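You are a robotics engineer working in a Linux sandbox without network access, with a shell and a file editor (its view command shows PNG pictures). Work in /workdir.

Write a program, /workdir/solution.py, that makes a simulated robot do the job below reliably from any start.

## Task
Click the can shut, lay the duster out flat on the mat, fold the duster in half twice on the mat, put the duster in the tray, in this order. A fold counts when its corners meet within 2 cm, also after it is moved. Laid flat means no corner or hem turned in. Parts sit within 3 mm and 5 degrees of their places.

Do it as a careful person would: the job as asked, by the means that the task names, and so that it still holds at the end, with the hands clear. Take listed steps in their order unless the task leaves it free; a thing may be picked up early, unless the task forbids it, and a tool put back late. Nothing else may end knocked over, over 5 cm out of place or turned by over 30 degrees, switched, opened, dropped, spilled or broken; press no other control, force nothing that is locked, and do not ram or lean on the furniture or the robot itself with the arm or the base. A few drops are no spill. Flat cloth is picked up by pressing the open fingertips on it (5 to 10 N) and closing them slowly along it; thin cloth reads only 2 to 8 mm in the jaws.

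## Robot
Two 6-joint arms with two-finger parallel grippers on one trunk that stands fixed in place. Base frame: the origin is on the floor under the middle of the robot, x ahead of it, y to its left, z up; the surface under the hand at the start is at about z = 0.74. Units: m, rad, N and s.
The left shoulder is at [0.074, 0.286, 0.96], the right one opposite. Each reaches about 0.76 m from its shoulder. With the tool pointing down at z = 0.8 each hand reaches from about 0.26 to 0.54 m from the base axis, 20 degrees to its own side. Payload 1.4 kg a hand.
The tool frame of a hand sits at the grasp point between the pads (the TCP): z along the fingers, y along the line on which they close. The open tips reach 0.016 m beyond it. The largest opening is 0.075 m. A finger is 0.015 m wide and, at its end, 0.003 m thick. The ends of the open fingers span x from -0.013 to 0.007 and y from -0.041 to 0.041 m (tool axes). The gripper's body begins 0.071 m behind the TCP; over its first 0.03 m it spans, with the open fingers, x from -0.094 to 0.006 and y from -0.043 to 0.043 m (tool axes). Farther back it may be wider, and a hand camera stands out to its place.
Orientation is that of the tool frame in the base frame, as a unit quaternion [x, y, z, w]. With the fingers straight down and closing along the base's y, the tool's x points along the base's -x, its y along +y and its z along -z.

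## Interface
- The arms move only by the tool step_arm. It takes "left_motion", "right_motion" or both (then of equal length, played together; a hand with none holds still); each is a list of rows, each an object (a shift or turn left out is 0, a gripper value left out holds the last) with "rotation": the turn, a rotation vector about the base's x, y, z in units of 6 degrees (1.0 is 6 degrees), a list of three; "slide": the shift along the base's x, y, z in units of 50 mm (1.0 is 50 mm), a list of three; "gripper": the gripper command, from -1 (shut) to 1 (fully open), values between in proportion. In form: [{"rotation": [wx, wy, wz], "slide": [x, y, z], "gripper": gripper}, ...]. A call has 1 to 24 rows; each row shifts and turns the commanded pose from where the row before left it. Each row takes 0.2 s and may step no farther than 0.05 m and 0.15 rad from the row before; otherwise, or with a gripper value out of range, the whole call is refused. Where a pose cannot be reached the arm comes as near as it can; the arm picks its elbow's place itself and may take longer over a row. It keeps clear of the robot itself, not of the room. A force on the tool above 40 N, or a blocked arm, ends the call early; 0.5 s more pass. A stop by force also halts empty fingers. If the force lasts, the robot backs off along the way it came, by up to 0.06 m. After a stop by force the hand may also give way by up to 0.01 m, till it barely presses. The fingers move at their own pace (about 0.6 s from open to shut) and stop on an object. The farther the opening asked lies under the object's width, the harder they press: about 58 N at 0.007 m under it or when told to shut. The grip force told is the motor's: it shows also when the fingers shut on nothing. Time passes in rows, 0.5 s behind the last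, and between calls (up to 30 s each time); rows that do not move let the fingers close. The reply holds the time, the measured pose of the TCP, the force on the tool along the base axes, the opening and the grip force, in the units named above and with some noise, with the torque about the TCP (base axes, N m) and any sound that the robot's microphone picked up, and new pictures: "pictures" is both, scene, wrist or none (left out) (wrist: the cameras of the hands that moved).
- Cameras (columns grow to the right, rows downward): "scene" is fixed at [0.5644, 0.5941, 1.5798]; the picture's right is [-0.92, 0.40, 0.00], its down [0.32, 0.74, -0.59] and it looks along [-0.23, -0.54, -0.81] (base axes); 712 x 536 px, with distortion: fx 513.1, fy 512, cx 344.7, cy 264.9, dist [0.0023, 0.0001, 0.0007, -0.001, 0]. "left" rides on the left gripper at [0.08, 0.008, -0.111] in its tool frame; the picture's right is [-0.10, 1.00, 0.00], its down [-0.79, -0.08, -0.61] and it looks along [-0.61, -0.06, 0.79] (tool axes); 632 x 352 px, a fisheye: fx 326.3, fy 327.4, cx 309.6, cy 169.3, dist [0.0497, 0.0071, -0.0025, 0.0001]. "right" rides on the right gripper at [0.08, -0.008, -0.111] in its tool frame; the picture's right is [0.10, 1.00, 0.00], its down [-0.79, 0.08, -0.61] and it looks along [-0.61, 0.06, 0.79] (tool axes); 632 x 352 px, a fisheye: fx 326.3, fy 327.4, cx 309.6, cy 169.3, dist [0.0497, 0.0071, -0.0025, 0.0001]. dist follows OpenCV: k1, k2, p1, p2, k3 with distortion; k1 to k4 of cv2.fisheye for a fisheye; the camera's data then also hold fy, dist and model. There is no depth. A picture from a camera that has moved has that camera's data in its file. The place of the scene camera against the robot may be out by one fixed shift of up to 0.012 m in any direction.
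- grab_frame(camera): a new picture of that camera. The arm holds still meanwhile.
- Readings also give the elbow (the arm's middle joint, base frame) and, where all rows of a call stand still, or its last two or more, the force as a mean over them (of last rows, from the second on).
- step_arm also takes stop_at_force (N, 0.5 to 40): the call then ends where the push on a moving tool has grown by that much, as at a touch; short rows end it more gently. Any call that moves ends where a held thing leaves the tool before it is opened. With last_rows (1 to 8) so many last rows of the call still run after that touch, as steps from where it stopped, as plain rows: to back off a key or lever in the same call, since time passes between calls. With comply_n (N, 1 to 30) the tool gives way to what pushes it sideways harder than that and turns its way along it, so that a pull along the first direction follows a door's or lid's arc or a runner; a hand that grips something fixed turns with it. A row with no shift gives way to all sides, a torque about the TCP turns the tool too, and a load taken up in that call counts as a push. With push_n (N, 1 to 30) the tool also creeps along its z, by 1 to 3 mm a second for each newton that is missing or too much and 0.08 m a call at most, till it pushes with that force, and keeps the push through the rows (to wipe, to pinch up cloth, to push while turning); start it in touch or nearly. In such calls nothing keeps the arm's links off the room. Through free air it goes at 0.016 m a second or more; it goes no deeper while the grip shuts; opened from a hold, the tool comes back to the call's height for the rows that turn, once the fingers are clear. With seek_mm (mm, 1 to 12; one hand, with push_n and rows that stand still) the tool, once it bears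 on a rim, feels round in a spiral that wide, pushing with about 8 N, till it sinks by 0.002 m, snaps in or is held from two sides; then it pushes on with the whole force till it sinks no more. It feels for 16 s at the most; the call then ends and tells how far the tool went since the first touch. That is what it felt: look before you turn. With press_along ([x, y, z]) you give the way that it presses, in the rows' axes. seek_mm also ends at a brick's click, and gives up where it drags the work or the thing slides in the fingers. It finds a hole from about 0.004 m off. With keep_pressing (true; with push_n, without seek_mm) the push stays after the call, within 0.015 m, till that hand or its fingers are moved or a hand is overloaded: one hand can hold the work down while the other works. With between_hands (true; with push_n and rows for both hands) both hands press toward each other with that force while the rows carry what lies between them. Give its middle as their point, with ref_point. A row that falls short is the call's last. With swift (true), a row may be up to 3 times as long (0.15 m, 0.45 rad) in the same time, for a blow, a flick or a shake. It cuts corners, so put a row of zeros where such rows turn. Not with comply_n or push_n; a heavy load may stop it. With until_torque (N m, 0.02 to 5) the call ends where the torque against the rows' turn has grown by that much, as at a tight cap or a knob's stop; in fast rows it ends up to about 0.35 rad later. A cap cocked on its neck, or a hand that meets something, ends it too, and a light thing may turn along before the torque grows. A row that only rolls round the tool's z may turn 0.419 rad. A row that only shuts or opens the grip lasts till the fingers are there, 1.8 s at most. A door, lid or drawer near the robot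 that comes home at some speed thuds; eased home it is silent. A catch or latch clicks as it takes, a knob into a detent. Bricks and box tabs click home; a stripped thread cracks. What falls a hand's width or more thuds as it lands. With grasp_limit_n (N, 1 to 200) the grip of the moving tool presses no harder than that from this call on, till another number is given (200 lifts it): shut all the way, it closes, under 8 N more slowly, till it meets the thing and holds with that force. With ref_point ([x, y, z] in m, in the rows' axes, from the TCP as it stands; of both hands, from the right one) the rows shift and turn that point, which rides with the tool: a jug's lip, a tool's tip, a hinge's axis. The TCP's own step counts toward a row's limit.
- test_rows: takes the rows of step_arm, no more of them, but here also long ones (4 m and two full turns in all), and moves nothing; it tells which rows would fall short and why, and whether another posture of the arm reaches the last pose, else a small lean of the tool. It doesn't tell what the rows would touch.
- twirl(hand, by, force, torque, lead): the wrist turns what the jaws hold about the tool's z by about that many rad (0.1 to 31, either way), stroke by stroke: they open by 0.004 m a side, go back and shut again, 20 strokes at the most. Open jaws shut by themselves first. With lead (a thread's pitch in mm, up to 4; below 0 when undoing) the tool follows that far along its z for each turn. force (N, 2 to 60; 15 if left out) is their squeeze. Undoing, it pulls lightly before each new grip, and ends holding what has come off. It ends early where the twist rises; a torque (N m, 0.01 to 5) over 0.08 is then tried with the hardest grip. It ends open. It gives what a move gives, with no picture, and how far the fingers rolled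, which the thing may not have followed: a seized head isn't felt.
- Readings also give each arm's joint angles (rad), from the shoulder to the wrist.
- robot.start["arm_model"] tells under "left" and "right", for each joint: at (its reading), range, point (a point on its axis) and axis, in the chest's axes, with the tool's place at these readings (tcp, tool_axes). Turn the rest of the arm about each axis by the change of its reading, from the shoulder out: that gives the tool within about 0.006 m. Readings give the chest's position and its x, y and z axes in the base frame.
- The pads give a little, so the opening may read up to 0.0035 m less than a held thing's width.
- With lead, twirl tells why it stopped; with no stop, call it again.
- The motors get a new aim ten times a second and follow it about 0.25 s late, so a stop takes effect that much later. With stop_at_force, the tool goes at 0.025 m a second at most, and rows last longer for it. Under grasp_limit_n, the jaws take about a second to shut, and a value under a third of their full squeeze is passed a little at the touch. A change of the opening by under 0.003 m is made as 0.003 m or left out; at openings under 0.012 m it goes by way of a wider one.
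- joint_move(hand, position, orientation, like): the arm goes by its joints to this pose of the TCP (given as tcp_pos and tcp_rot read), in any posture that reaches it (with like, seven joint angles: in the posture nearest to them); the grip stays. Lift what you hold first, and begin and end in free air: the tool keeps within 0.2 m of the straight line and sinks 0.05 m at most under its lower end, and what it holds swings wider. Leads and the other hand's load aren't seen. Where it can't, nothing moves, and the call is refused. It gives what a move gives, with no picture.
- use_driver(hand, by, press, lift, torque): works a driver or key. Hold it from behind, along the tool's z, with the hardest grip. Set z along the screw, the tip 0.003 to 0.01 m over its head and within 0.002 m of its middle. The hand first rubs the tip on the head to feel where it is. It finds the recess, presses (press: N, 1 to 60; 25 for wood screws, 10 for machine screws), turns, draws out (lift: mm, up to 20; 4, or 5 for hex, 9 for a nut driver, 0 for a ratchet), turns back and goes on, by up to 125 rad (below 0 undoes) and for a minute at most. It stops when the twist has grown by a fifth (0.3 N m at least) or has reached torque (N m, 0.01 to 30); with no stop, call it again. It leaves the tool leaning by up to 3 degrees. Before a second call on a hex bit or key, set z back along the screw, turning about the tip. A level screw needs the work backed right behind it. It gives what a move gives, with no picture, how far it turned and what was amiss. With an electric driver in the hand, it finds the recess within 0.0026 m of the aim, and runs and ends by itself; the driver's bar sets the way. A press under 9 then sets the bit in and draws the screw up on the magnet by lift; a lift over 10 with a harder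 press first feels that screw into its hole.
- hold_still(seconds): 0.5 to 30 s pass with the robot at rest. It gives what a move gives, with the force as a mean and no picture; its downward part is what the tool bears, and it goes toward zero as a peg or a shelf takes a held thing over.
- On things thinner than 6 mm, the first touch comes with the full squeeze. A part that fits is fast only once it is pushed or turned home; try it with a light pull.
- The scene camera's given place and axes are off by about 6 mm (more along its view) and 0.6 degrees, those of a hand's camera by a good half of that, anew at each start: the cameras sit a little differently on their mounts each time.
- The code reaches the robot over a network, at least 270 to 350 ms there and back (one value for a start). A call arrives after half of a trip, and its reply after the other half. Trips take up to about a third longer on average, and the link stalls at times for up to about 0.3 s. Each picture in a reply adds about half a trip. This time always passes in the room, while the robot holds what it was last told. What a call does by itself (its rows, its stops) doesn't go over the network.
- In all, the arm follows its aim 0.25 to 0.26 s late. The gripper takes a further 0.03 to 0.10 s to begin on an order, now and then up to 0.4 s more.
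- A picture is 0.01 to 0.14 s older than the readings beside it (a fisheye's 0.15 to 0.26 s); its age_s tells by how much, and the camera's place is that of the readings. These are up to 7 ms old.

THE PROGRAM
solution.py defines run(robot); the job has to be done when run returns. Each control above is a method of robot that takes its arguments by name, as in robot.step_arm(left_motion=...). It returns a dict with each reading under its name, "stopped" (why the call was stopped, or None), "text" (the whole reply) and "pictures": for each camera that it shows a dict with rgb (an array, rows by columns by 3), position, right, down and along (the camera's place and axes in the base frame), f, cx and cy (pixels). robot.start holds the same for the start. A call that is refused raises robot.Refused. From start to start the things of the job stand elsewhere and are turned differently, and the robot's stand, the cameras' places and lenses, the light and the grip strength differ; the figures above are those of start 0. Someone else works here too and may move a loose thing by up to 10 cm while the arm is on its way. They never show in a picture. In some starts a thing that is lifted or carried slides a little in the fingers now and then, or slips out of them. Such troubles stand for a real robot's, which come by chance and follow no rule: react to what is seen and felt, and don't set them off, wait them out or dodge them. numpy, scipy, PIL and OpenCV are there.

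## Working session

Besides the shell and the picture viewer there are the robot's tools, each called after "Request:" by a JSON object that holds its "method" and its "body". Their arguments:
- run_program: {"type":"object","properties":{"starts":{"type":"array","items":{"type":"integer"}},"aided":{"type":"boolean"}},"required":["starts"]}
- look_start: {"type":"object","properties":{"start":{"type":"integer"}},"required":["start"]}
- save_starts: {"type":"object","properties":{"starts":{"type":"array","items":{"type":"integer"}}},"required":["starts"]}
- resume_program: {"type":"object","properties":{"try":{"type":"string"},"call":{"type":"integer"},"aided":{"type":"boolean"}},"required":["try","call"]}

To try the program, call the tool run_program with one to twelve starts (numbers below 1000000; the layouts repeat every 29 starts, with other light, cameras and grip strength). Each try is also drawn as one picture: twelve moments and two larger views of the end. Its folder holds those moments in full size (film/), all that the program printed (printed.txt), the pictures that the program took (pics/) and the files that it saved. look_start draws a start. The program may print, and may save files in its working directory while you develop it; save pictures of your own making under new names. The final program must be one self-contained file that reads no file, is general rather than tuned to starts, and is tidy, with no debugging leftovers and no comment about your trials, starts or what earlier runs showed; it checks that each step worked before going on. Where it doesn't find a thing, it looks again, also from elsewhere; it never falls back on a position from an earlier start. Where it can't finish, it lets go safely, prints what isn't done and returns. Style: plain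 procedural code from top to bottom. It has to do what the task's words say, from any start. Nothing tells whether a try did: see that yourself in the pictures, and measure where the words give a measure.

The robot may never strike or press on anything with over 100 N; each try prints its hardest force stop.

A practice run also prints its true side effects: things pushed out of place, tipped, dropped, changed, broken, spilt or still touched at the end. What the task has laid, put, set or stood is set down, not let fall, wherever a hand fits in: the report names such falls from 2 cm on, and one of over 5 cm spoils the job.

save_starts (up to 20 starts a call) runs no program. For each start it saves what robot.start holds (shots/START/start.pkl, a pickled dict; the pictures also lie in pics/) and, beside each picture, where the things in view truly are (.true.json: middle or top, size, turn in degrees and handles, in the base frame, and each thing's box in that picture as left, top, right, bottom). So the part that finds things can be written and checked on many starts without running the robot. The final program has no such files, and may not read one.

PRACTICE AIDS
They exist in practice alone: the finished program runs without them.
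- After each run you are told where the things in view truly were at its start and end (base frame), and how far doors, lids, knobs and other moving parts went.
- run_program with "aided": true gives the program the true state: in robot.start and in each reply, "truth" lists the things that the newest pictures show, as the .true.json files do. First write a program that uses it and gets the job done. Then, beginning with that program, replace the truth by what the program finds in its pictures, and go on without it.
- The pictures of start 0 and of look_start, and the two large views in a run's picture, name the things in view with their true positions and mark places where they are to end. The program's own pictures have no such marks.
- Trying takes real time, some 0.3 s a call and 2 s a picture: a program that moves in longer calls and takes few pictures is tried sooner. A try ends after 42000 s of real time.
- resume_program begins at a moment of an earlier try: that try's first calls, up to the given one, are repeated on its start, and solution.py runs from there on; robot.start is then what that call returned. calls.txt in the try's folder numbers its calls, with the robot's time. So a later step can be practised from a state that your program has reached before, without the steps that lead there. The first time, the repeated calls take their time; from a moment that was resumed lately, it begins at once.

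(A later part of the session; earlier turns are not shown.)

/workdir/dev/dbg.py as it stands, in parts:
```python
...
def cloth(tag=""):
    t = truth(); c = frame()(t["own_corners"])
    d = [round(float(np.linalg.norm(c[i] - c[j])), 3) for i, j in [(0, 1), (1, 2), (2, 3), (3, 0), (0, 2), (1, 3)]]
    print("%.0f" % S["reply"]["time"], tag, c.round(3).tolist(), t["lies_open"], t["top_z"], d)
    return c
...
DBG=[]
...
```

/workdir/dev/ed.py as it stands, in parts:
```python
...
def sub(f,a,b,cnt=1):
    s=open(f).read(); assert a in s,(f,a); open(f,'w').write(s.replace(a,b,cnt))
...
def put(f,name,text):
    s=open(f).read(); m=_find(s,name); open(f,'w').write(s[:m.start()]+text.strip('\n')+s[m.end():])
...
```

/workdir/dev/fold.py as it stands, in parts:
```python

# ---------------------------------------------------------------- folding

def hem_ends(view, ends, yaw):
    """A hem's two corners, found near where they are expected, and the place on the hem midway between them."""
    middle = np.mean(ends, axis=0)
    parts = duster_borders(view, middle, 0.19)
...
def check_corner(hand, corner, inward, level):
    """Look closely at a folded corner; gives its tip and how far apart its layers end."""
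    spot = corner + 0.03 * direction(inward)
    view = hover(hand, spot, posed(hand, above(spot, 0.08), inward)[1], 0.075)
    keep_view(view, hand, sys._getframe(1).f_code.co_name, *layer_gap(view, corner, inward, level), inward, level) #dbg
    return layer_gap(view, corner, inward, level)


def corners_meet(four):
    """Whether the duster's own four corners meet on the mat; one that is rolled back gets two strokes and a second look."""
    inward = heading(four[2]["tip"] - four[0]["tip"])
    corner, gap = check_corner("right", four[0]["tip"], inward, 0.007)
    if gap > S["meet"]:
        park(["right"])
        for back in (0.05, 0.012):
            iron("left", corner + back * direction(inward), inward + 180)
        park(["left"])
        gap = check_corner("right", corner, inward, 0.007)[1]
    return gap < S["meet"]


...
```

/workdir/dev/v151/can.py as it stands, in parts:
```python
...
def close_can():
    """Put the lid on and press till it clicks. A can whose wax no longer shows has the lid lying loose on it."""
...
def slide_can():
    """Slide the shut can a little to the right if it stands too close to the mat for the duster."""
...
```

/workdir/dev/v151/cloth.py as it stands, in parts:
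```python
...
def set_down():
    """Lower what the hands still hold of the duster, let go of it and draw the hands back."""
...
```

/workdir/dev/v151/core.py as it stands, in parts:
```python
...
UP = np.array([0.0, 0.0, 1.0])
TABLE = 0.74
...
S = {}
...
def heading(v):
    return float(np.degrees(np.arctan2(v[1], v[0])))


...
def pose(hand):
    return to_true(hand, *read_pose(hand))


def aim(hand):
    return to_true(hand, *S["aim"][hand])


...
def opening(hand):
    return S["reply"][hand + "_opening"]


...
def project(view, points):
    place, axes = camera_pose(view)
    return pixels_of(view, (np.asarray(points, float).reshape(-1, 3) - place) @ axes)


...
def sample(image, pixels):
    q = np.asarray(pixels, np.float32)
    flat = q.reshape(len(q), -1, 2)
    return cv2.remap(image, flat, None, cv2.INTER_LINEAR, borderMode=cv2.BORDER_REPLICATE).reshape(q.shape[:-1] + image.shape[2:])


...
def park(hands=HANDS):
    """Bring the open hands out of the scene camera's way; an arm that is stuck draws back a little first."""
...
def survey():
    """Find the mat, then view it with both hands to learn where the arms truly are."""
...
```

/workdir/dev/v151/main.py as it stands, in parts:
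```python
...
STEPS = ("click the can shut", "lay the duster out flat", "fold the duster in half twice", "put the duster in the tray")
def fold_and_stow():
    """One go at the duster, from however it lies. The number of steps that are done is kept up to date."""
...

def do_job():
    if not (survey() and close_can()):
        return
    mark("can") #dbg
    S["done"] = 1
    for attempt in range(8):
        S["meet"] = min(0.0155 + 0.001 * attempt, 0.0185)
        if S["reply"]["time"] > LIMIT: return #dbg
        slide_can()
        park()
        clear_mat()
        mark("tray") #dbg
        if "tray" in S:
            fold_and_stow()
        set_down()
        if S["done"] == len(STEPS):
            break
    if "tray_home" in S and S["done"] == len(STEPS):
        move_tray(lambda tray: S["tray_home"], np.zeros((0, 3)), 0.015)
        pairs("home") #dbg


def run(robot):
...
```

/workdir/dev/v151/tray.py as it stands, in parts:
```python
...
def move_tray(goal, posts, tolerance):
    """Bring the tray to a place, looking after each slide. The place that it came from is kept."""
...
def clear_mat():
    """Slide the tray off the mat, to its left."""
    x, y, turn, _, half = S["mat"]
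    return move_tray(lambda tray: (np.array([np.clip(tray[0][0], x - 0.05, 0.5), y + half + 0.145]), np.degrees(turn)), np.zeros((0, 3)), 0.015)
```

View /workdir/tmp/a.png

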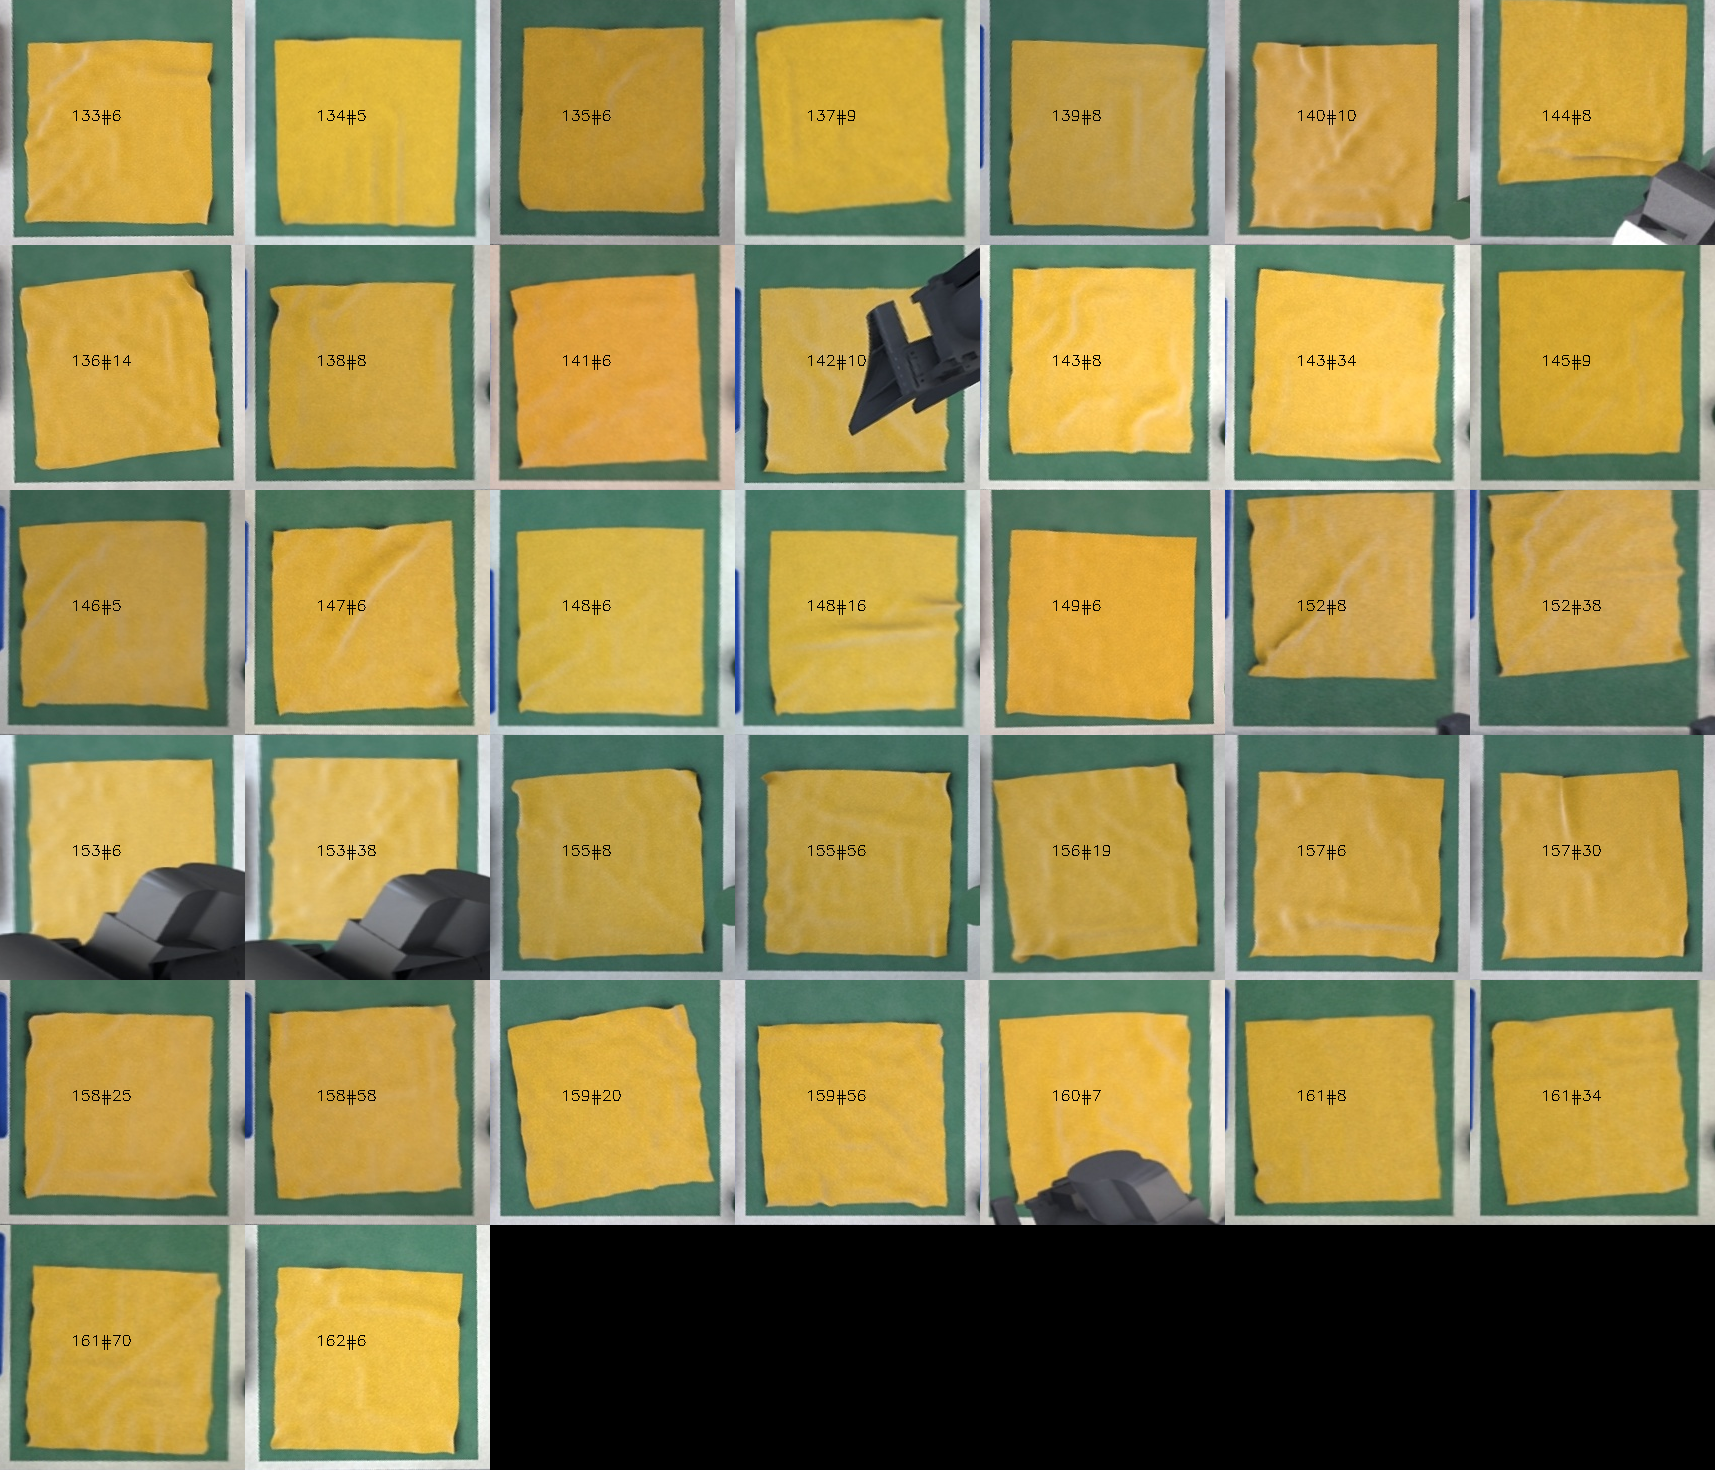

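```bash
cd /workdir/dev; python3 - <<'P'
exec(open('ed.py').read())
sub('fold.py','''        gap = check_corner("right", corner, inward, 0.007)[1]
    return gap < S["meet"]''','''        gap = check_corner("right", corner, inward, 0.007)[1]
    return gap < MEET''')
sub('fold.py','''# ---------------------------------------------------------------- folding
''','''# ---------------------------------------------------------------- folding

MEET = 0.02

''')
put('main.py','do_job','''
def do_job():
    if not (survey() and close_can()):
        return
    mark("can") #dbg
    S["done"] = 1
    for attempt in range(10):
        S["meet"] = MEET - max(0.0045 - 0.0015 * attempt, 0.0015)
        if S["reply"]["time"] > LIMIT: break #dbg
        slide_can()
        park()
        clear_mat()
        mark("tray") #dbg
        if "tray" in S:
            fold_and_stow()
        set_down()
        if S["done"] == len(STEPS):
            break
    if "tray_home" in S and not move_tray(lambda tray: S["tray_home"], np.zeros((0, 3)), 0.015):
        print("The tray is not back where it stood.")
    pairs("home") #dbg
''')
P
cat > dbg2.py <<'P'
import sys, pickle, builtins
np.set_printoptions(precision=3, suppress=True, linewidth=170)
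def print(*a,file=None):
    if file is not None: return builtins.print(*a,file=file)
    if str(a[0]).startswith(('The ','Not ')): builtins.print(*a)
    with open('notes.txt','a') as out: builtins.print(*a,file=out)
_play=play
def play(paths,widths=None,**o):
    ok=_play(paths,widths,**o); r=S['reply']; f=sys._getframe(1); names=[]
    while f and len(names)<3:
        if f.f_code.co_name not in ('move','shift','grip','<genexpr>'): names.append(f.f_code.co_name)
        f=f.f_back
    with open('log.txt','a') as out:
        print('%.0f'%r['time'],'<'.join(names[:2]),*['%s %s d%s y%.0f p%.0f r%.1f f%s o%.1f'%(h[0],np.round((pose(h)[0]-TABLE*UP)*1000).astype(int),np.round((aim(h)[0]-pose(h)[0])*1000).astype(int),heading(pose(h)[1][:,1])-90,np.degrees(np.arcsin(-pose(h)[1][2,0])),np.degrees(np.arcsin(pose(h)[1][2,1])),np.round(r[h+'_wrist_force']).astype(int),opening(h)*1000) for h in paths],'STOP '+r['stopped'][:110] if r['stopped'] else '',r.get('heard') or '',file=out)
    return ok
LAST=[]; COUNT=[0]; DBG=[]
_look=look
def look():
    LAST[:]=[_look()]; return LAST[0]
def shot(tag):
    v=LAST[0]; size=315; c=S['mat'][:2]+[-0.01,0.03]; g=np.linspace(0.25,-0.25,size); X,Y=np.meshgrid(c[0]+g,c[1]+g,indexing='ij')
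    px=project(v,np.c_[X.ravel(),Y.ravel(),np.full(X.size,TABLE+0.003)]).reshape(size,size,2); COUNT[0]+=1
    cv2.imwrite('s%03d_%s.jpg'%(COUNT[0],tag.strip().replace(' ','_').replace('?','')),sample(v['rgb'],px)[:,:,::-1]); return COUNT[0]
def report(tag):
    if 'truly' in tag: print('#%d t=%.0f'%(shot(tag),S['reply']['time']))
pairs=report
def mark(tag):
    print('== %s t=%.0f'%(tag,S['reply']['time'])); pickle.dump({k: v for k, v in S.items() if k not in ("robot", "reply")}, open("state.pkl", "wb"))
def film(hand,tag): pass
def side_truth(*a): return np.zeros(2)
def keep_view(v, hand, tag, tip, gap, inward, level):
    tag='tray' if level>0.01 else 'twice' if level>0.005 else 'once'; COUNT[0]+=1; print(' gap %s %.0f e%d'%(tag,gap*1000,DBG[4] if DBG else -1))
    cv2.imwrite('w%03d_%s.jpg'%(COUNT[0],tag),v['rgb'][::-1,::-1,::-1])
V={}; LIMIT=5000
def setup(): pass
P
cat > m2.sh <<'P'
#!/bin/bash
cd /workdir/dev; ./mk.sh core.py things.py can.py tray.py see.py cloth.py fold.py main.py dbg2.py
python3 und.py
P
chmod +x m2.sh; ./m2.sh; grep -n '#dbg' can.py tray.py things.py core.py| cut -c1-200; cat can.py
```

```text
dups ['play', 'look']
undefined show in seat_lid
undefined show in press_lid
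undefined seat_lid {'show'}
undefined press_lid {'show'}
undefined run {'refusal'}
can.py:65:        film(hand, "over") #dbg
can.py:80:        print("can", seen, rim, lid - tip) #dbg
can.py:89:            show("seek", [hand]) #dbg
can.py:119:    print("askew %.2f" % colour(overhead(view, can, 0.019, CAN["height"], 0.001)[1], "wax").mean(), lid - can) #dbg
can.py:131:        show("press", [hand]) #dbg
core.py:284:    with open("settle.txt", "a") as out: out.write("%s %d %.1f %.1f\n" % (sys._getframe(1).f_code.co_name, _, worst() * 1000, tolerance * 1000)) #dbg


# ---------------------------------------------------------------- the can

def stance(hand, places, width, posts, leans=(0, -5, 5, -10, 10, -15, 15, 20)):
    """The turn at each of these places, and one lean for all, that is easy to reach and clear of the posts."""
    def best_turn(p, lean):
        outward = heading(p - shoulder(hand))
        return min((abs(off) / 90 + 30 * max(0, 0.2 - margin(hand, p, tool(outward + off, lean)))
                    + 150 * max(0, 0.025 - clearance(hand_points(p, tool(outward + off, lean), width), posts)), outward + off)
                   for off in range(-90, 91, 15))

    options = {lean: [best_turn(p, lean) for p in places] for lean in leans}
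    lean = min(leans, key=lambda lean: abs(lean) / 20 + sum(cost for cost, _ in options[lean]))
    return [tool(yaw, lean) for _, yaw in options[lean]], lean


def upside_down(view, lid, level):
    """Whether a lid shows the dark inside of its far wall."""
    away = heading(lid - camera_pose(view)[0][:2])
    arcs = [[above(lid + radius * direction(away + a), level) for a in range(-60, 61, 5)] for radius in np.arange(0.016, 0.0286, 0.001)]
    shade = sample(view["log"], project(view, arcs).reshape(len(arcs), -1, 2))[..., 1].mean(1)
    return min(shade[0], shade[-1]) - shade.min() > 0.3


def take_lid(hand, lid, level, can):
    """Grip the lid, which lies at this height; gives the hand's lean, or None."""
    places, posts = [above(lid, level + 0.002), above(can, 0.032)], np.zeros((0, 3))
    for distance, reach in ((0.12, 0.13), (0.04, 0.025)):
        (R, _), lean = stance(hand, places, OPEN, posts)
        travel({hand: (places[0] - distance * R[:, 2], R)}, 0.1, {hand: OPEN}, pictures="wrist")
        view = hand_view(hand)
        lid, score = find_disc(view, LID, lid, reach, level + LID["height"])
        if score < 0.35:
            return None
        places[0] = above(lid, level + 0.002)
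        if level == 0:
            posts = clutter(view, lid, 0.12)
    S["upside_down"] = upside_down(view, lid, level + LID["height"])
    spot = places[0] + 0.004 * R[:, 0] * [1, 1, 0]
    if lower(hand, spot, R):
        S["lid_level"] = height(hand) - level
        grip([hand], [0], grasp_limit_n=24)
    return lean if 0.05 < opening(hand) < 0.064 else None


def roomiest(hand, places, level, lean, posts):
    """The pose with this lean, at one of these places, that is freest of the posts and of the arm's limits."""
    def room(choice):
        reach = margin(hand, *choice) / 6
        return reach if reach < 0.01 else min(reach, clearance(hand_points(*choice, OPEN), posts))

    return max(((above(xy, level), tool(yaw, lean)) for xy in places for yaw in range(-105, 166, 15)), key=room)


def turn_lid_over(hand, can, lean, posts):
    """Rest the lid on the can, take it anew leaning far back, and set it down on its edge leaning forward, so that it tips over."""
    others = posts[np.linalg.norm(posts[:, :2] - can, axis=1) > 0.075]
    places = [(x, S["mat"][1] - y) for x in (0.28, 0.32, 0.36, 0.4) for y in np.arange(0.22, 0.5, 0.03)]
    for (p, R), width in ((roomiest(hand, [can], 0.04, lean, others), OPEN), (roomiest(hand, [can], 0.045, -54, others), 0),
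                          (roomiest(hand, places, 0.028, 60, np.vstack([posts, ring(can, 0.03, 0.04)])), OPEN)):
        if not (travel({hand: (p + 0.04 * UP, R)}) and lower(hand, p, R)):
            return
        grip([hand], [width] * 2, grasp_limit_n=24)
        film(hand, "over") #dbg


def seat_lid(hand, can, lean):
    """Carry the lid to the can and feel it down over the rim; gives the can's place, or None."""
    aside, level, width = 0.075, 0.085, 6
    for _ in range(6):
        (R,), _ = stance(hand, [above(can, 0.032)], 0.06, np.zeros((0, 3)), [lean])
        side = R[:, 1] * np.sign(R[:, 1] @ (S["lid_from"][0] - above(can, 0.04)))
        travel({hand: (above(can, 0.04) + aside * side - (level - 0.04) * R[:, 2] - 0.015 * R[:, 0], R)}, 0.085, pictures="wrist")
        view, tip = hand_view(hand), pose(hand)[0][:2]
        lid, rim = find_disc(view, LID, tip, 0.02, height(hand) + LID["height"] - S["lid_level"])
        if rim < 0.3 or opening(hand) < 0.05:
            return None
        seen, rim = find_disc(view, CAN, can, 0.13)
        print("can", seen, rim, lid - tip) #dbg
        ready = rim > 0.35 and length(seen - can) < 0.025 and aside > 0
        can, aside, level = (seen, 0.075, 0.085) if rim > 0.35 else (can, 0.075 - aside, 0.18)
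        if ready:
            spot = tip + find_disc(view, CAN, can, 0.01)[0] - lid
            if not travel({hand: (above(spot, 0.056), R)}, 0.085) and opening(hand) < 0.05:
                return None
            settle({hand: (above(spot, 0.047), R)}, 0.0015, 4)
            grip([hand], [0] * 8, push_n=8, seek_mm=width, press_along=[0, 0, -1])
            show("seek", [hand]) #dbg
            if length(pose(hand)[0][:2] - spot) > 0.012:
                return None
            if height(hand) - S["lid_level"] < 0.035 or width > 8:
                return can
            width += 2
    return None


def put_lid_down(hand):
    """Set a lid that is still in the hand back on the table, and open the hand."""
    if 0.045 < opening(hand) < 0.07:
        travel({hand: (S["lid_from"][0] + 0.02 * UP, S["lid_from"][1])}, 0.085)
        shift([hand], -0.025 * UP, 0.005, stop_at_force=5)
    grip([hand], [OPEN] * 2, grasp_limit_n=200)


def clicked():
    return "snap" in S["heard"] or "click" in S["heard"]


def press_lid(hand, can):
    """Press on the lid with the fingertips, unless wax shows beside it; gives where it lies, or None."""
    R = aim(hand)[1]
    move({hand: (above(can, 0.04) - 0.045 * R[:, 2], R)}, 0.02, rest=2, pictures="wrist")
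    view, S["lid_top"] = hand_view(hand), 0.048
    lid, score = find_disc(view, LID, can, 0.025, 0.045)
    if score < 0.35:
        return None
    askew = colour(overhead(view, can, 0.019, CAN["height"], 0.001)[1], "wax").mean() > 0.08
    print("askew %.2f" % colour(overhead(view, can, 0.019, CAN["height"], 0.001)[1], "wax").mean(), lid - can) #dbg
    for off in (0.004, -0.006):
        if clicked() or askew:
            break
        spot = lid + off * R[:2, 0]
        move({hand: (above(spot, 0.065), R)}, 0.02, {hand: 0.02}, rest=2)
        settle({hand: (above(spot, 0.056), R)})
        press([hand], 0.02, 7, push_n=12, press_along=[0, 0, -1])
        for force in (21, 30):
            if not (clicked() or S["reply"]["stopped"]):
                grip([hand], [0.02] * 8, push_n=force, press_along=[0, 0, -1])
        S["lid_top"] = height(hand)
        show("press", [hand]) #dbg
        move({hand: (above(aim(hand)[0], 0.09), R)}, 0.012, rest=1)
        travel({hand: aim(hand)}, 0.05)
    return lid


def close_can():
    """Put the lid on and press till it clicks. A can whose wax no longer shows has the lid lying loose on it."""
    hand, level = "right", 0.0
    for _ in range(12):
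        if level == 0:
            park()
            can = search(CAN, hand)
            if can is None and "can" in S:
                can, level = S["can"], 0.036
            if can is None:
                continue
            lid, posts = can if level else search(LID, hand, beside=can), clutter(look(), can, 0.4)
            if lid is None:
                continue
        lean = take_lid(hand, lid, level, can)
        S["lid_from"], S["heard"], S["can"], level = pose(hand), "", can, 0.0
        if lean is not None and S["upside_down"]:
            turn_lid_over(hand, can, lean, posts)
        can = None if lean is None or S["upside_down"] else seat_lid(hand, can, lean)
        if can is None:
            put_lid_down(hand)
            continue
        grip([hand], [OPEN] * 2, grasp_limit_n=200)
        S["can"], lid = can, press_lid(hand, can)
        if clicked():
            return True
        if lid is not None:
            level = S["lid_top"] - LID["height"]
    return False


def slide_can():
    """Slide the shut can a little to the right if it stands too close to the mat for the duster."""
    hand = "right"
    for _ in range(3):
        goal = np.array([S["can"][0], S["mat"][1] - S["mat"][4] - 0.048])
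        if S["can"][1] < goal[1] + 0.01:
            break
        if take_lid(hand, S["can"], 0.031, goal) is not None:
            place = above(goal, height(hand)), pose(hand)[1]
            shift([hand], place[0] - pose(hand)[0], 0.008)
            settle({hand: place}, 0.004, 1)
            S["can"] = pose(hand)[0][:2]
        grip([hand], [OPEN] * 2, grasp_limit_n=200)
        shift([hand], 0.05 * UP, 0.02)
```

```bash
cd /workdir/dev; echo 'def show(*a): pass' >> dbg2.py; ./m2.sh
```

```text
dups ['play', 'look']
undefined run {'refusal'}
```

Request:
{"method": "run_program", "body": {"starts": [1000,1001,1002,1003,1004,1005,1006,1007,1008,1009,1010,1011]}}

```text
start 1000: the program ran to its end; ended at 2357 s after 1030 calls; force stops 0; side effects: none; picture: runs/152_start1000/film.png
truly, at the start (base frame, m): wax can middle [0.288, -0.114, 0.759], turned -30.0 degrees; wax can lid middle [0.381, -0.11, 0.746], turned -24.0 degrees; duster middle [0.557, -0.148, 0.761], its own corners [[0.466, -0.124, 0.741], [0.483, -0.217, 0.752], [0.633, -0.094, 0.741], [0.585, -0.048, 0.758]], 22% lying open; mat top [0.46, 0.105, 0.74], turned -90.0 degrees; tray top [0.396, 0.301, 0.744], turned -91.0 degrees; crayon middle [0.371, -0.361, 0.748], turned -20.0 degrees; tray middle [0.396, 0.301, 0.755], turned -91.0 degrees
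truly, at the end (base frame, m): wax can middle [0.291, -0.117, 0.759], turned -30.0 degrees; wax can lid middle [0.291, -0.117, 0.777], turned -41.0 degrees; duster middle [0.407, 0.294, 0.749], its own corners [[0.353, 0.212, 0.747], [0.351, 0.21, 0.748], [0.356, 0.213, 0.761], [0.357, 0.223, 0.769]], 26% lying open; mat top [0.46, 0.105, 0.74], turned -90.0 degrees; tray top [0.4, 0.299, 0.744], turned -91.0 degrees; crayon middle [0.371, -0.361, 0.748], turned -20.0 degrees; tray middle [0.4, 0.299, 0.755], turned -91.0 degrees; blue shorts middle [0.475, -0.625, 0.766], its own corners (two of the hem, then the upper outer ends) [[0.503, -0.548, 0.741], [0.511, -0.725, 0.741], [0.47, -0.614, 0.761], [0.5, -0.605, 0.768]], the middle of its top edge [0.515, -0.554, 0.765], 21% lying open
The job is done.

start 1001: the program ran to its end; ended at 2622 s after 1141 calls; force stops 0; side effects: none; picture: runs/152_start1001/film.png
truly, at the start (base frame, m): wax can middle [0.212, -0.103, 0.759], turned 34.0 degrees; wax can lid middle [0.345, -0.216, 0.746], turned -109.0 degrees; duster middle [0.517, -0.18, 0.759], its own corners [[0.463, -0.181, 0.741], [0.438, -0.257, 0.751], [0.563, -0.148, 0.741], [0.533, -0.083, 0.746]], 25% lying open; mat top [0.41, 0.105, 0.74], turned -90.0 degrees; tray top [0.363, 0.381, 0.744], turned -71.0 degrees; crayon middle [0.322, -0.361, 0.748], turned -20.0 degrees; tray middle [0.363, 0.381, 0.755], turned -71.0 degrees
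truly, at the end (base frame, m): wax can middle [0.214, -0.114, 0.759], turned 34.0 degrees; wax can lid middle [0.214, -0.114, 0.777], turned -85.0 degrees; duster middle [0.377, 0.382, 0.75], its own corners [[0.362, 0.292, 0.761], [0.362, 0.285, 0.745], [0.363, 0.289, 0.756], [0.365, 0.29, 0.76]], 24% lying open; mat top [0.41, 0.105, 0.74], turned -90.0 degrees; tray top [0.366, 0.386, 0.744], turned -70.0 degrees; crayon middle [0.322, -0.361, 0.748], turned -20.0 degrees; tray middle [0.366, 0.386, 0.755], turned -70.0 degrees; blue shorts middle [0.425, -0.625, 0.766], its own corners (two of the hem, then the upper outer ends) [[0.453, -0.548, 0.741], [0.461, -0.725, 0.741], [0.421, -0.614, 0.761], [0.45, -0.604, 0.768]], the middle of its top edge [0.466, -0.553, 0.765], 21% lying open
The job is done.

start 1002: the program ran to its end; ended at 5051 s after 2207 calls; force stops 0; side effects: buffing cloth on the floor; picture: runs/152_start1002/film.png
truly, at the start (base frame, m): wax can middle [0.38, -0.133, 0.759], turned 4.0 degrees; wax can lid middle [0.343, -0.285, 0.746], turned 61.0 degrees; duster middle [0.525, -0.232, 0.756], its own corners [[0.46, -0.195, 0.741], [0.428, -0.286, 0.751], [0.578, -0.216, 0.741], [0.534, -0.131, 0.741]], 29% lying open; mat top [0.46, 0.055, 0.74], turned -90.0 degrees; tray top [0.555, 0.282, 0.744], turned -115.0 degrees; crayon middle [0.371, -0.411, 0.748], turned -20.0 degrees; tray middle [0.555, 0.282, 0.755], turned -115.0 degrees
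truly, at the end (base frame, m): wax can middle [0.385, -0.166, 0.759], turned 4.0 degrees; wax can lid middle [0.385, -0.166, 0.777], turned 72.0 degrees; duster middle [0.265, 0.07, 0.013], its own corners [[0.242, 0.225, 0.013], [0.333, -0.002, 0.001], [0.245, -0.087, 0.001], [0.227, 0.17, 0.001]], 29% lying open; mat top [0.46, 0.055, 0.74], turned -90.0 degrees; tray top [0.554, 0.28, 0.744], turned -115.0 degrees; crayon middle [0.371, -0.411, 0.748], turned -20.0 degrees; blue shorts middle [0.475, -0.675, 0.766], its own corners (two of the hem, then the upper outer ends) [[0.503, -0.598, 0.741], [0.511, -0.775, 0.741], [0.47, -0.664, 0.761], [0.5, -0.655, 0.768]], the middle of its top edge [0.515, -0.604, 0.765], 21% lying open; tray middle [0.554, 0.28, 0.755], turned -115.0 degrees
Not done: lay the duster out flat, fold the duster in half twice, put the duster in the tray.

start 1003: the program ran to its end; ended at 2492 s after 1089 calls; force stops 0; side effects: none; picture: runs/152_start1003/film.png
truly, at the start (base frame, m): wax can middle [0.312, -0.273, 0.759], turned 80.0 degrees; wax can lid middle [0.384, -0.114, 0.746], turned -31.0 degrees; duster middle [0.521, -0.217, 0.758], its own corners [[0.472, -0.187, 0.741], [0.432, -0.268, 0.751], [0.586, -0.185, 0.741], [0.559, -0.109, 0.742]], 24% lying open; mat top [0.46, 0.105, 0.74], turned -90.0 degrees; tray top [0.554, 0.325, 0.744], turned -73.0 degrees; crayon middle [0.371, -0.361, 0.748], turned -20.0 degrees
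truly, at the end (base frame, m): wax can middle [0.312, -0.274, 0.759], turned 80.0 degrees; wax can lid middle [0.312, -0.274, 0.777], turned -55.0 degrees; duster middle [0.555, 0.308, 0.75], its own corners [[0.547, 0.216, 0.766], [0.539, 0.211, 0.754], [0.54, 0.21, 0.748], [0.542, 0.225, 0.763]], 25% lying open; mat top [0.46, 0.105, 0.74], turned -90.0 degrees; tray top [0.556, 0.313, 0.744], turned -73.0 degrees; crayon middle [0.371, -0.361, 0.748], turned -20.0 degrees; blue shorts middle [0.475, -0.625, 0.766], its own corners (two of the hem, then the upper outer ends) [[0.503, -0.548, 0.741], [0.511, -0.725, 0.741], [0.47, -0.614, 0.761], [0.5, -0.605, 0.768]], the middle of its top edge [0.515, -0.554, 0.765], 21% lying open; tray middle [0.556, 0.313, 0.755], turned -73.0 degrees
The job is done.

start 1004: the program ran to its end; ended at 711 s after 310 calls; force stops 0; side effects: none; picture: runs/152_start1004/film.png
truly, at the start (base frame, m): wax can middle [0.321, -0.09, 0.759], turned -125.0 degrees; wax can lid middle [0.351, -0.262, 0.746], turned 149.0 degrees; duster middle [0.534, -0.19, 0.759], its own corners [[0.48, -0.156, 0.741], [0.449, -0.239, 0.766], [0.582, -0.161, 0.752], [0.584, -0.096, 0.757]], 22% lying open; mat top [0.46, 0.105, 0.74], turned -90.0 degrees; tray top [0.508, 0.289, 0.744], turned -100.0 degrees; crayon middle [0.371, -0.361, 0.748], turned -20.0 degrees; blue shorts middle [0.475, -0.625, 0.766], its own corners (two of the hem, then the upper outer ends) [[0.503, -0.548, 0.741], [0.511, -0.725, 0.741], [0.47, -0.614, 0.761], [0.5, -0.605, 0.768]], the middle of its top edge [0.515, -0.554, 0.765], 21% lying open; tray middle [0.508, 0.289, 0.755], turned -100.0 degrees
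truly, at the end (base frame, m): wax can middle [0.324, -0.083, 0.759], turned -128.0 degrees; wax can lid middle [0.325, -0.084, 0.786], turned 28.0 degrees; duster middle [0.534, -0.19, 0.759], its own corners [[0.48, -0.156, 0.741], [0.449, -0.239, 0.766], [0.582, -0.161, 0.752], [0.584, -0.096, 0.757]], 22% lying open; mat top [0.46, 0.105, 0.74], turned -90.0 degrees; tray top [0.508, 0.289, 0.744], turned -100.0 degrees; crayon middle [0.371, -0.361, 0.748], turned -20.0 degrees; tray middle [0.508, 0.289, 0.755], turned -100.0 degrees
Not done: click the can shut, lay the duster out flat, fold the duster in half twice, put the duster in the tray.

start 1005: the program ran to its end; ended at 664 s after 293 calls; force stops 0; side effects: none; picture: runs/152_start1005/film.png
truly, at the start (base frame, m): wax can middle [0.321, -0.241, 0.759], turned -106.0 degrees; wax can lid middle [0.329, -0.331, 0.746], turned -148.0 degrees; duster middle [0.474, -0.296, 0.761], its own corners [[0.412, -0.23, 0.741], [0.376, -0.315, 0.75], [0.533, -0.272, 0.742], [0.533, -0.213, 0.755]], 24% lying open; mat top [0.41, 0.005, 0.74], turned -90.0 degrees; tray top [0.494, 0.267, 0.744], turned -84.0 degrees; crayon middle [0.321, -0.461, 0.748], turned -20.0 degrees; tray middle [0.494, 0.267, 0.755], turned -84.0 degrees
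truly, at the end (base frame, m): wax can middle [0.321, -0.241, 0.759], turned -106.0 degrees; wax can lid middle [0.321, -0.241, 0.777], turned -139.0 degrees; duster middle [0.497, 0.258, 0.749], its own corners [[0.468, 0.165, 0.748], [0.463, 0.165, 0.748], [0.464, 0.166, 0.746], [0.457, 0.173, 0.76]], 26% lying open; mat top [0.41, 0.005, 0.74], turned -90.0 degrees; tray top [0.495, 0.265, 0.744], turned -83.0 degrees; crayon middle [0.321, -0.461, 0.748], turned -20.0 degrees; tray middle [0.495, 0.265, 0.755], turned -83.0 degrees; blue shorts middle [0.425, -0.725, 0.766], its own corners (two of the hem, then the upper outer ends) [[0.453, -0.648, 0.741], [0.461, -0.825, 0.741], [0.42, -0.714, 0.761], [0.45, -0.705, 0.768]], the middle of its top edge [0.465, -0.654, 0.765], 21% lying open
The job is done.

start 1006: the program ran to its end; ended at 5137 s after 2321 calls; force stops 0; side effects: none; picture: runs/152_start1006/film.png
truly, at the start (base frame, m): wax can middle [0.355, -0.059, 0.759], turned 106.0 degrees; wax can lid middle [0.39, -0.178, 0.746], turned -72.0 degrees; duster middle [0.555, -0.016, 0.762], its own corners [[0.512, 0.04, 0.741], [0.462, -0.021, 0.759], [0.62, -0.007, 0.741], [0.636, 0.04, 0.749]], 24% lying open; mat top [0.46, 0.205, 0.74], turned -90.0 degrees; tray top [0.506, 0.413, 0.744], turned -95.0 degrees; blue shorts middle [0.475, -0.525, 0.766], its own corners (two of the hem, then the upper outer ends) [[0.503, -0.448, 0.741], [0.511, -0.625, 0.741], [0.471, -0.514, 0.761], [0.5, -0.504, 0.768]], the middle of its top edge [0.516, -0.453, 0.765], 21% lying open; crayon middle [0.372, -0.261, 0.748], turned -20.0 degrees; tray middle [0.506, 0.413, 0.755], turned -95.0 degrees
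truly, at the end (base frame, m): wax can middle [0.356, -0.06, 0.759], turned 106.0 degrees; wax can lid middle [0.356, -0.06, 0.777], turned -34.0 degrees; duster middle [0.434, 0.199, 0.745], its own corners [[0.561, 0.274, 0.752], [0.308, 0.343, 0.741], [0.288, 0.068, 0.747], [0.573, 0.075, 0.759]], 78% lying open; mat top [0.46, 0.205, 0.74], turned -90.0 degrees; tray top [0.507, 0.408, 0.744], turned -95.0 degrees; crayon middle [0.372, -0.261, 0.748], turned -20.0 degrees; blue shorts middle [0.475, -0.525, 0.766], its own corners (two of the hem, then the upper outer ends) [[0.503, -0.448, 0.741], [0.511, -0.625, 0.741], [0.471, -0.514, 0.761], [0.5, -0.504, 0.768]], the middle of its top edge [0.516, -0.453, 0.765], 21% lying open; tray middle [0.507, 0.408, 0.755], turned -95.0 degrees
Not done: lay the duster out flat, fold the duster in half twice, put the duster in the tray.

start 1007: the program ran to its end; ended at 964 s after 430 calls; force stops 0; side effects: none; picture: runs/152_start1007/film.png
truly, at the start (base frame, m): wax can middle [0.376, -0.226, 0.759], turned 168.0 degrees; wax can lid middle [0.322, -0.085, 0.746], turned -122.0 degrees; duster middle [0.544, -0.151, 0.762], its own corners [[0.505, -0.119, 0.741], [0.457, -0.181, 0.756], [0.578, -0.111, 0.757], [0.607, -0.052, 0.745]], 21% lying open; mat top [0.41, 0.155, 0.74], turned -90.0 degrees; tray top [0.441, 0.404, 0.744], turned -129.0 degrees; crayon middle [0.322, -0.311, 0.748], turned -20.0 degrees; tray middle [0.441, 0.404, 0.755], turned -129.0 degrees; blue shorts middle [0.425, -0.575, 0.766], its own corners (two of the hem, then the upper outer ends) [[0.453, -0.498, 0.741], [0.461, -0.675, 0.741], [0.421, -0.564, 0.761], [0.45, -0.554, 0.768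]], the middle of its top edge [0.466, -0.503, 0.765], 21% lying open
truly, at the end (base frame, m): wax can middle [0.377, -0.226, 0.759], turned 168.0 degrees; wax can lid middle [0.377, -0.226, 0.777], turned -137.0 degrees; duster middle [0.436, 0.422, 0.751], its own corners [[0.343, 0.395, 0.762], [0.352, 0.382, 0.745], [0.344, 0.389, 0.746], [0.339, 0.379, 0.759]], 26% lying open; mat top [0.41, 0.155, 0.74], turned -90.0 degrees; tray top [0.442, 0.409, 0.744], turned -127.0 degrees; crayon middle [0.322, -0.311, 0.748], turned -20.0 degrees; tray middle [0.442, 0.409, 0.755], turned -127.0 degrees; blue shorts middle [0.425, -0.575, 0.766], its own corners (two of the hem, then the upper outer ends) [[0.453, -0.498, 0.741], [0.461, -0.675, 0.741], [0.421, -0.564, 0.761], [0.45, -0.554, 0.768]], the middle of its top edge [0.466, -0.503, 0.765], 21% lying open
The job is done.

start 1008: the program ran to its end; ended at 5108 s after 2233 calls; force stops 0; side effects: none; picture: runs/152_start1008/film.png
truly, at the start (base frame, m): wax can middle [0.406, -0.088, 0.759], turned 66.0 degrees; wax can lid middle [0.335, -0.253, 0.746], turned -135.0 degrees; duster middle [0.525, -0.137, 0.759], its own corners [[0.47, -0.1, 0.741], [0.438, -0.184, 0.763], [0.589, -0.113, 0.741], [0.549, -0.025, 0.743]], 25% lying open; mat top [0.46, 0.105, 0.74], turned -90.0 degrees; tray top [0.492, 0.333, 0.744], turned -110.0 degrees; crayon middle [0.371, -0.361, 0.748], turned -20.0 degrees; tray middle [0.492, 0.333, 0.755], turned -110.0 degrees
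truly, at the end (base frame, m): wax can middle [0.402, -0.116, 0.759], turned 67.0 degrees; wax can lid middle [0.402, -0.116, 0.777], turned -125.0 degrees; duster middle [0.518, 0.089, 0.745], its own corners [[0.6, 0.239, 0.77], [0.61, -0.002, 0.766], [0.391, -0.066, 0.745], [0.391, 0.213, 0.752]], 77% lying open; mat top [0.46, 0.105, 0.74], turned -90.0 degrees; tray top [0.496, 0.329, 0.744], turned -111.0 degrees; crayon middle [0.371, -0.361, 0.748], turned -20.0 degrees; tray middle [0.496, 0.329, 0.755], turned -111.0 degrees; blue shorts middle [0.475, -0.625, 0.766], its own corners (two of the hem, then the upper outer ends) [[0.503, -0.548, 0.741], [0.511, -0.725, 0.741], [0.47, -0.614, 0.761], [0.5, -0.605, 0.768]], the middle of its top edge [0.515, -0.554, 0.765], 21% lying open
Not done: lay the duster out flat, fold the duster in half twice, put the duster in the tray.

start 1009: the program ran to its end; ended at 5136 s after 2155 calls; force stops 0; side effects: none; picture: runs/152_start1009/film.png
truly, at the start (base frame, m): wax can middle [0.309, -0.183, 0.759], turned 25.0 degrees; wax can lid middle [0.305, -0.274, 0.746], turned 74.0 degrees; duster middle [0.497, -0.127, 0.759], its own corners [[0.429, -0.117, 0.741], [0.433, -0.198, 0.759], [0.544, -0.089, 0.741], [0.487, -0.021, 0.742]], 24% lying open; mat top [0.46, 0.105, 0.74], turned -90.0 degrees; tray top [0.512, 0.312, 0.744], turned -67.0 degrees; crayon middle [0.371, -0.361, 0.748], turned -20.0 degrees; tray middle [0.512, 0.312, 0.755], turned -67.0 degrees
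truly, at the end (base frame, m): wax can middle [0.308, -0.184, 0.759], turned 25.0 degrees; wax can lid middle [0.308, -0.184, 0.777], turned 152.0 degrees; duster middle [0.432, 0.096, 0.745], its own corners [[0.31, 0.253, 0.741], [0.552, 0.207, 0.742], [0.573, -0.044, 0.748], [0.288, -0.035, 0.742]], 82% lying open; mat top [0.46, 0.105, 0.74], turned -90.0 degrees; tray top [0.509, 0.312, 0.744], turned -67.0 degrees; crayon middle [0.371, -0.361, 0.748], turned -20.0 degrees; blue shorts middle [0.475, -0.625, 0.766], its own corners (two of the hem, then the upper outer ends) [[0.503, -0.548, 0.741], [0.511, -0.725, 0.741], [0.47, -0.614, 0.761], [0.5, -0.605, 0.768]], the middle of its top edge [0.515, -0.554, 0.765], 21% lying open; tray middle [0.509, 0.312, 0.755], turned -67.0 degrees
Not done: lay the duster out flat, fold the duster in half twice, put the duster in the tray.

start 1010: the program ran to its end; ended at 814 s after 346 calls; force stops 0; side effects: none; picture: runs/152_start1010/film.png
truly, at the start (base frame, m): wax can middle [0.318, -0.02, 0.759], turned -106.0 degrees; wax can lid middle [0.482, -0.193, 0.746], turned -25.0 degrees; duster middle [0.539, -0.009, 0.76], its own corners [[0.496, 0.059, 0.741], [0.443, -0.007, 0.764], [0.589, 0.01, 0.741], [0.602, 0.061, 0.743]], 22% lying open; mat top [0.46, 0.205, 0.74], turned -90.0 degrees; tray top [0.419, 0.401, 0.744], turned -95.0 degrees; blue shorts middle [0.475, -0.525, 0.766], its own corners (two of the hem, then the upper outer ends) [[0.503, -0.448, 0.741], [0.511, -0.625, 0.741], [0.471, -0.514, 0.761], [0.5, -0.504, 0.768]], the middle of its top edge [0.516, -0.453, 0.765], 21% lying open; crayon middle [0.372, -0.261, 0.748], turned -20.0 degrees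; tray middle [0.419, 0.401, 0.755], turned -95.0 degrees
truly, at the end (base frame, m): wax can middle [0.319, -0.021, 0.759], turned -107.0 degrees; wax can lid middle [0.319, -0.021, 0.777], turned 8.0 degrees; duster middle [0.424, 0.394, 0.748], its own corners [[0.369, 0.309, 0.751], [0.369, 0.311, 0.749], [0.372, 0.315, 0.758], [0.378, 0.31, 0.758]], 26% lying open; mat top [0.46, 0.205, 0.74], turned -90.0 degrees; tray top [0.419, 0.409, 0.744], turned -95.0 degrees; crayon middle [0.372, -0.261, 0.748], turned -20.0 degrees; tray middle [0.419, 0.409, 0.755], turned -95.0 degrees; blue shorts middle [0.475, -0.525, 0.766], its own corners (two of the hem, then the upper outer ends) [[0.503, -0.448, 0.741], [0.511, -0.625, 0.741], [0.471, -0.514, 0.761], [0.5, -0.504, 0.768]], the middle of its top edge [0.516, -0.453, 0.765], 21% lying open
The job is done.

start 1011: the program ran to its end; ended at 5080 s after 2237 calls; force stops 0; side effects: none; picture: runs/152_start1011/film.png
truly, at the start (base frame, m): wax can middle [0.404, -0.12, 0.759], turned 11.0 degrees; wax can lid middle [0.319, -0.197, 0.746], turned 72.0 degrees; duster middle [0.549, -0.21, 0.759], its own corners [[0.487, -0.192, 0.741], [0.477, -0.282, 0.752], [0.594, -0.165, 0.744], [0.561, -0.095, 0.744]], 25% lying open; mat top [0.46, 0.105, 0.74], turned -90.0 degrees; tray top [0.425, 0.307, 0.744], turned -79.0 degrees; crayon middle [0.371, -0.361, 0.748], turned -20.0 degrees; tray middle [0.425, 0.307, 0.755], turned -79.0 degrees
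truly, at the end (base frame, m): wax can middle [0.404, -0.12, 0.759], turned 11.0 degrees; wax can lid middle [0.404, -0.12, 0.777], turned 75.0 degrees; duster middle [0.422, 0.131, 0.749], its own corners [[0.277, 0.013, 0.741], [0.534, 0.062, 0.747], [0.555, 0.22, 0.742], [0.325, 0.205, 0.752]], 56% lying open; mat top [0.46, 0.105, 0.74], turned -90.0 degrees; tray top [0.422, 0.308, 0.744], turned -78.0 degrees; crayon middle [0.371, -0.361, 0.748], turned -20.0 degrees; tray middle [0.422, 0.308, 0.755], turned -78.0 degrees; blue shorts middle [0.475, -0.625, 0.766], its own corners (two of the hem, then the upper outer ends) [[0.503, -0.548, 0.741], [0.511, -0.725, 0.741], [0.47, -0.614, 0.761], [0.5, -0.605, 0.768]], the middle of its top edge [0.515, -0.554, 0.765], 21% lying open
Not done: lay the duster out flat, fold the duster in half twice, put the duster in the tray.
```

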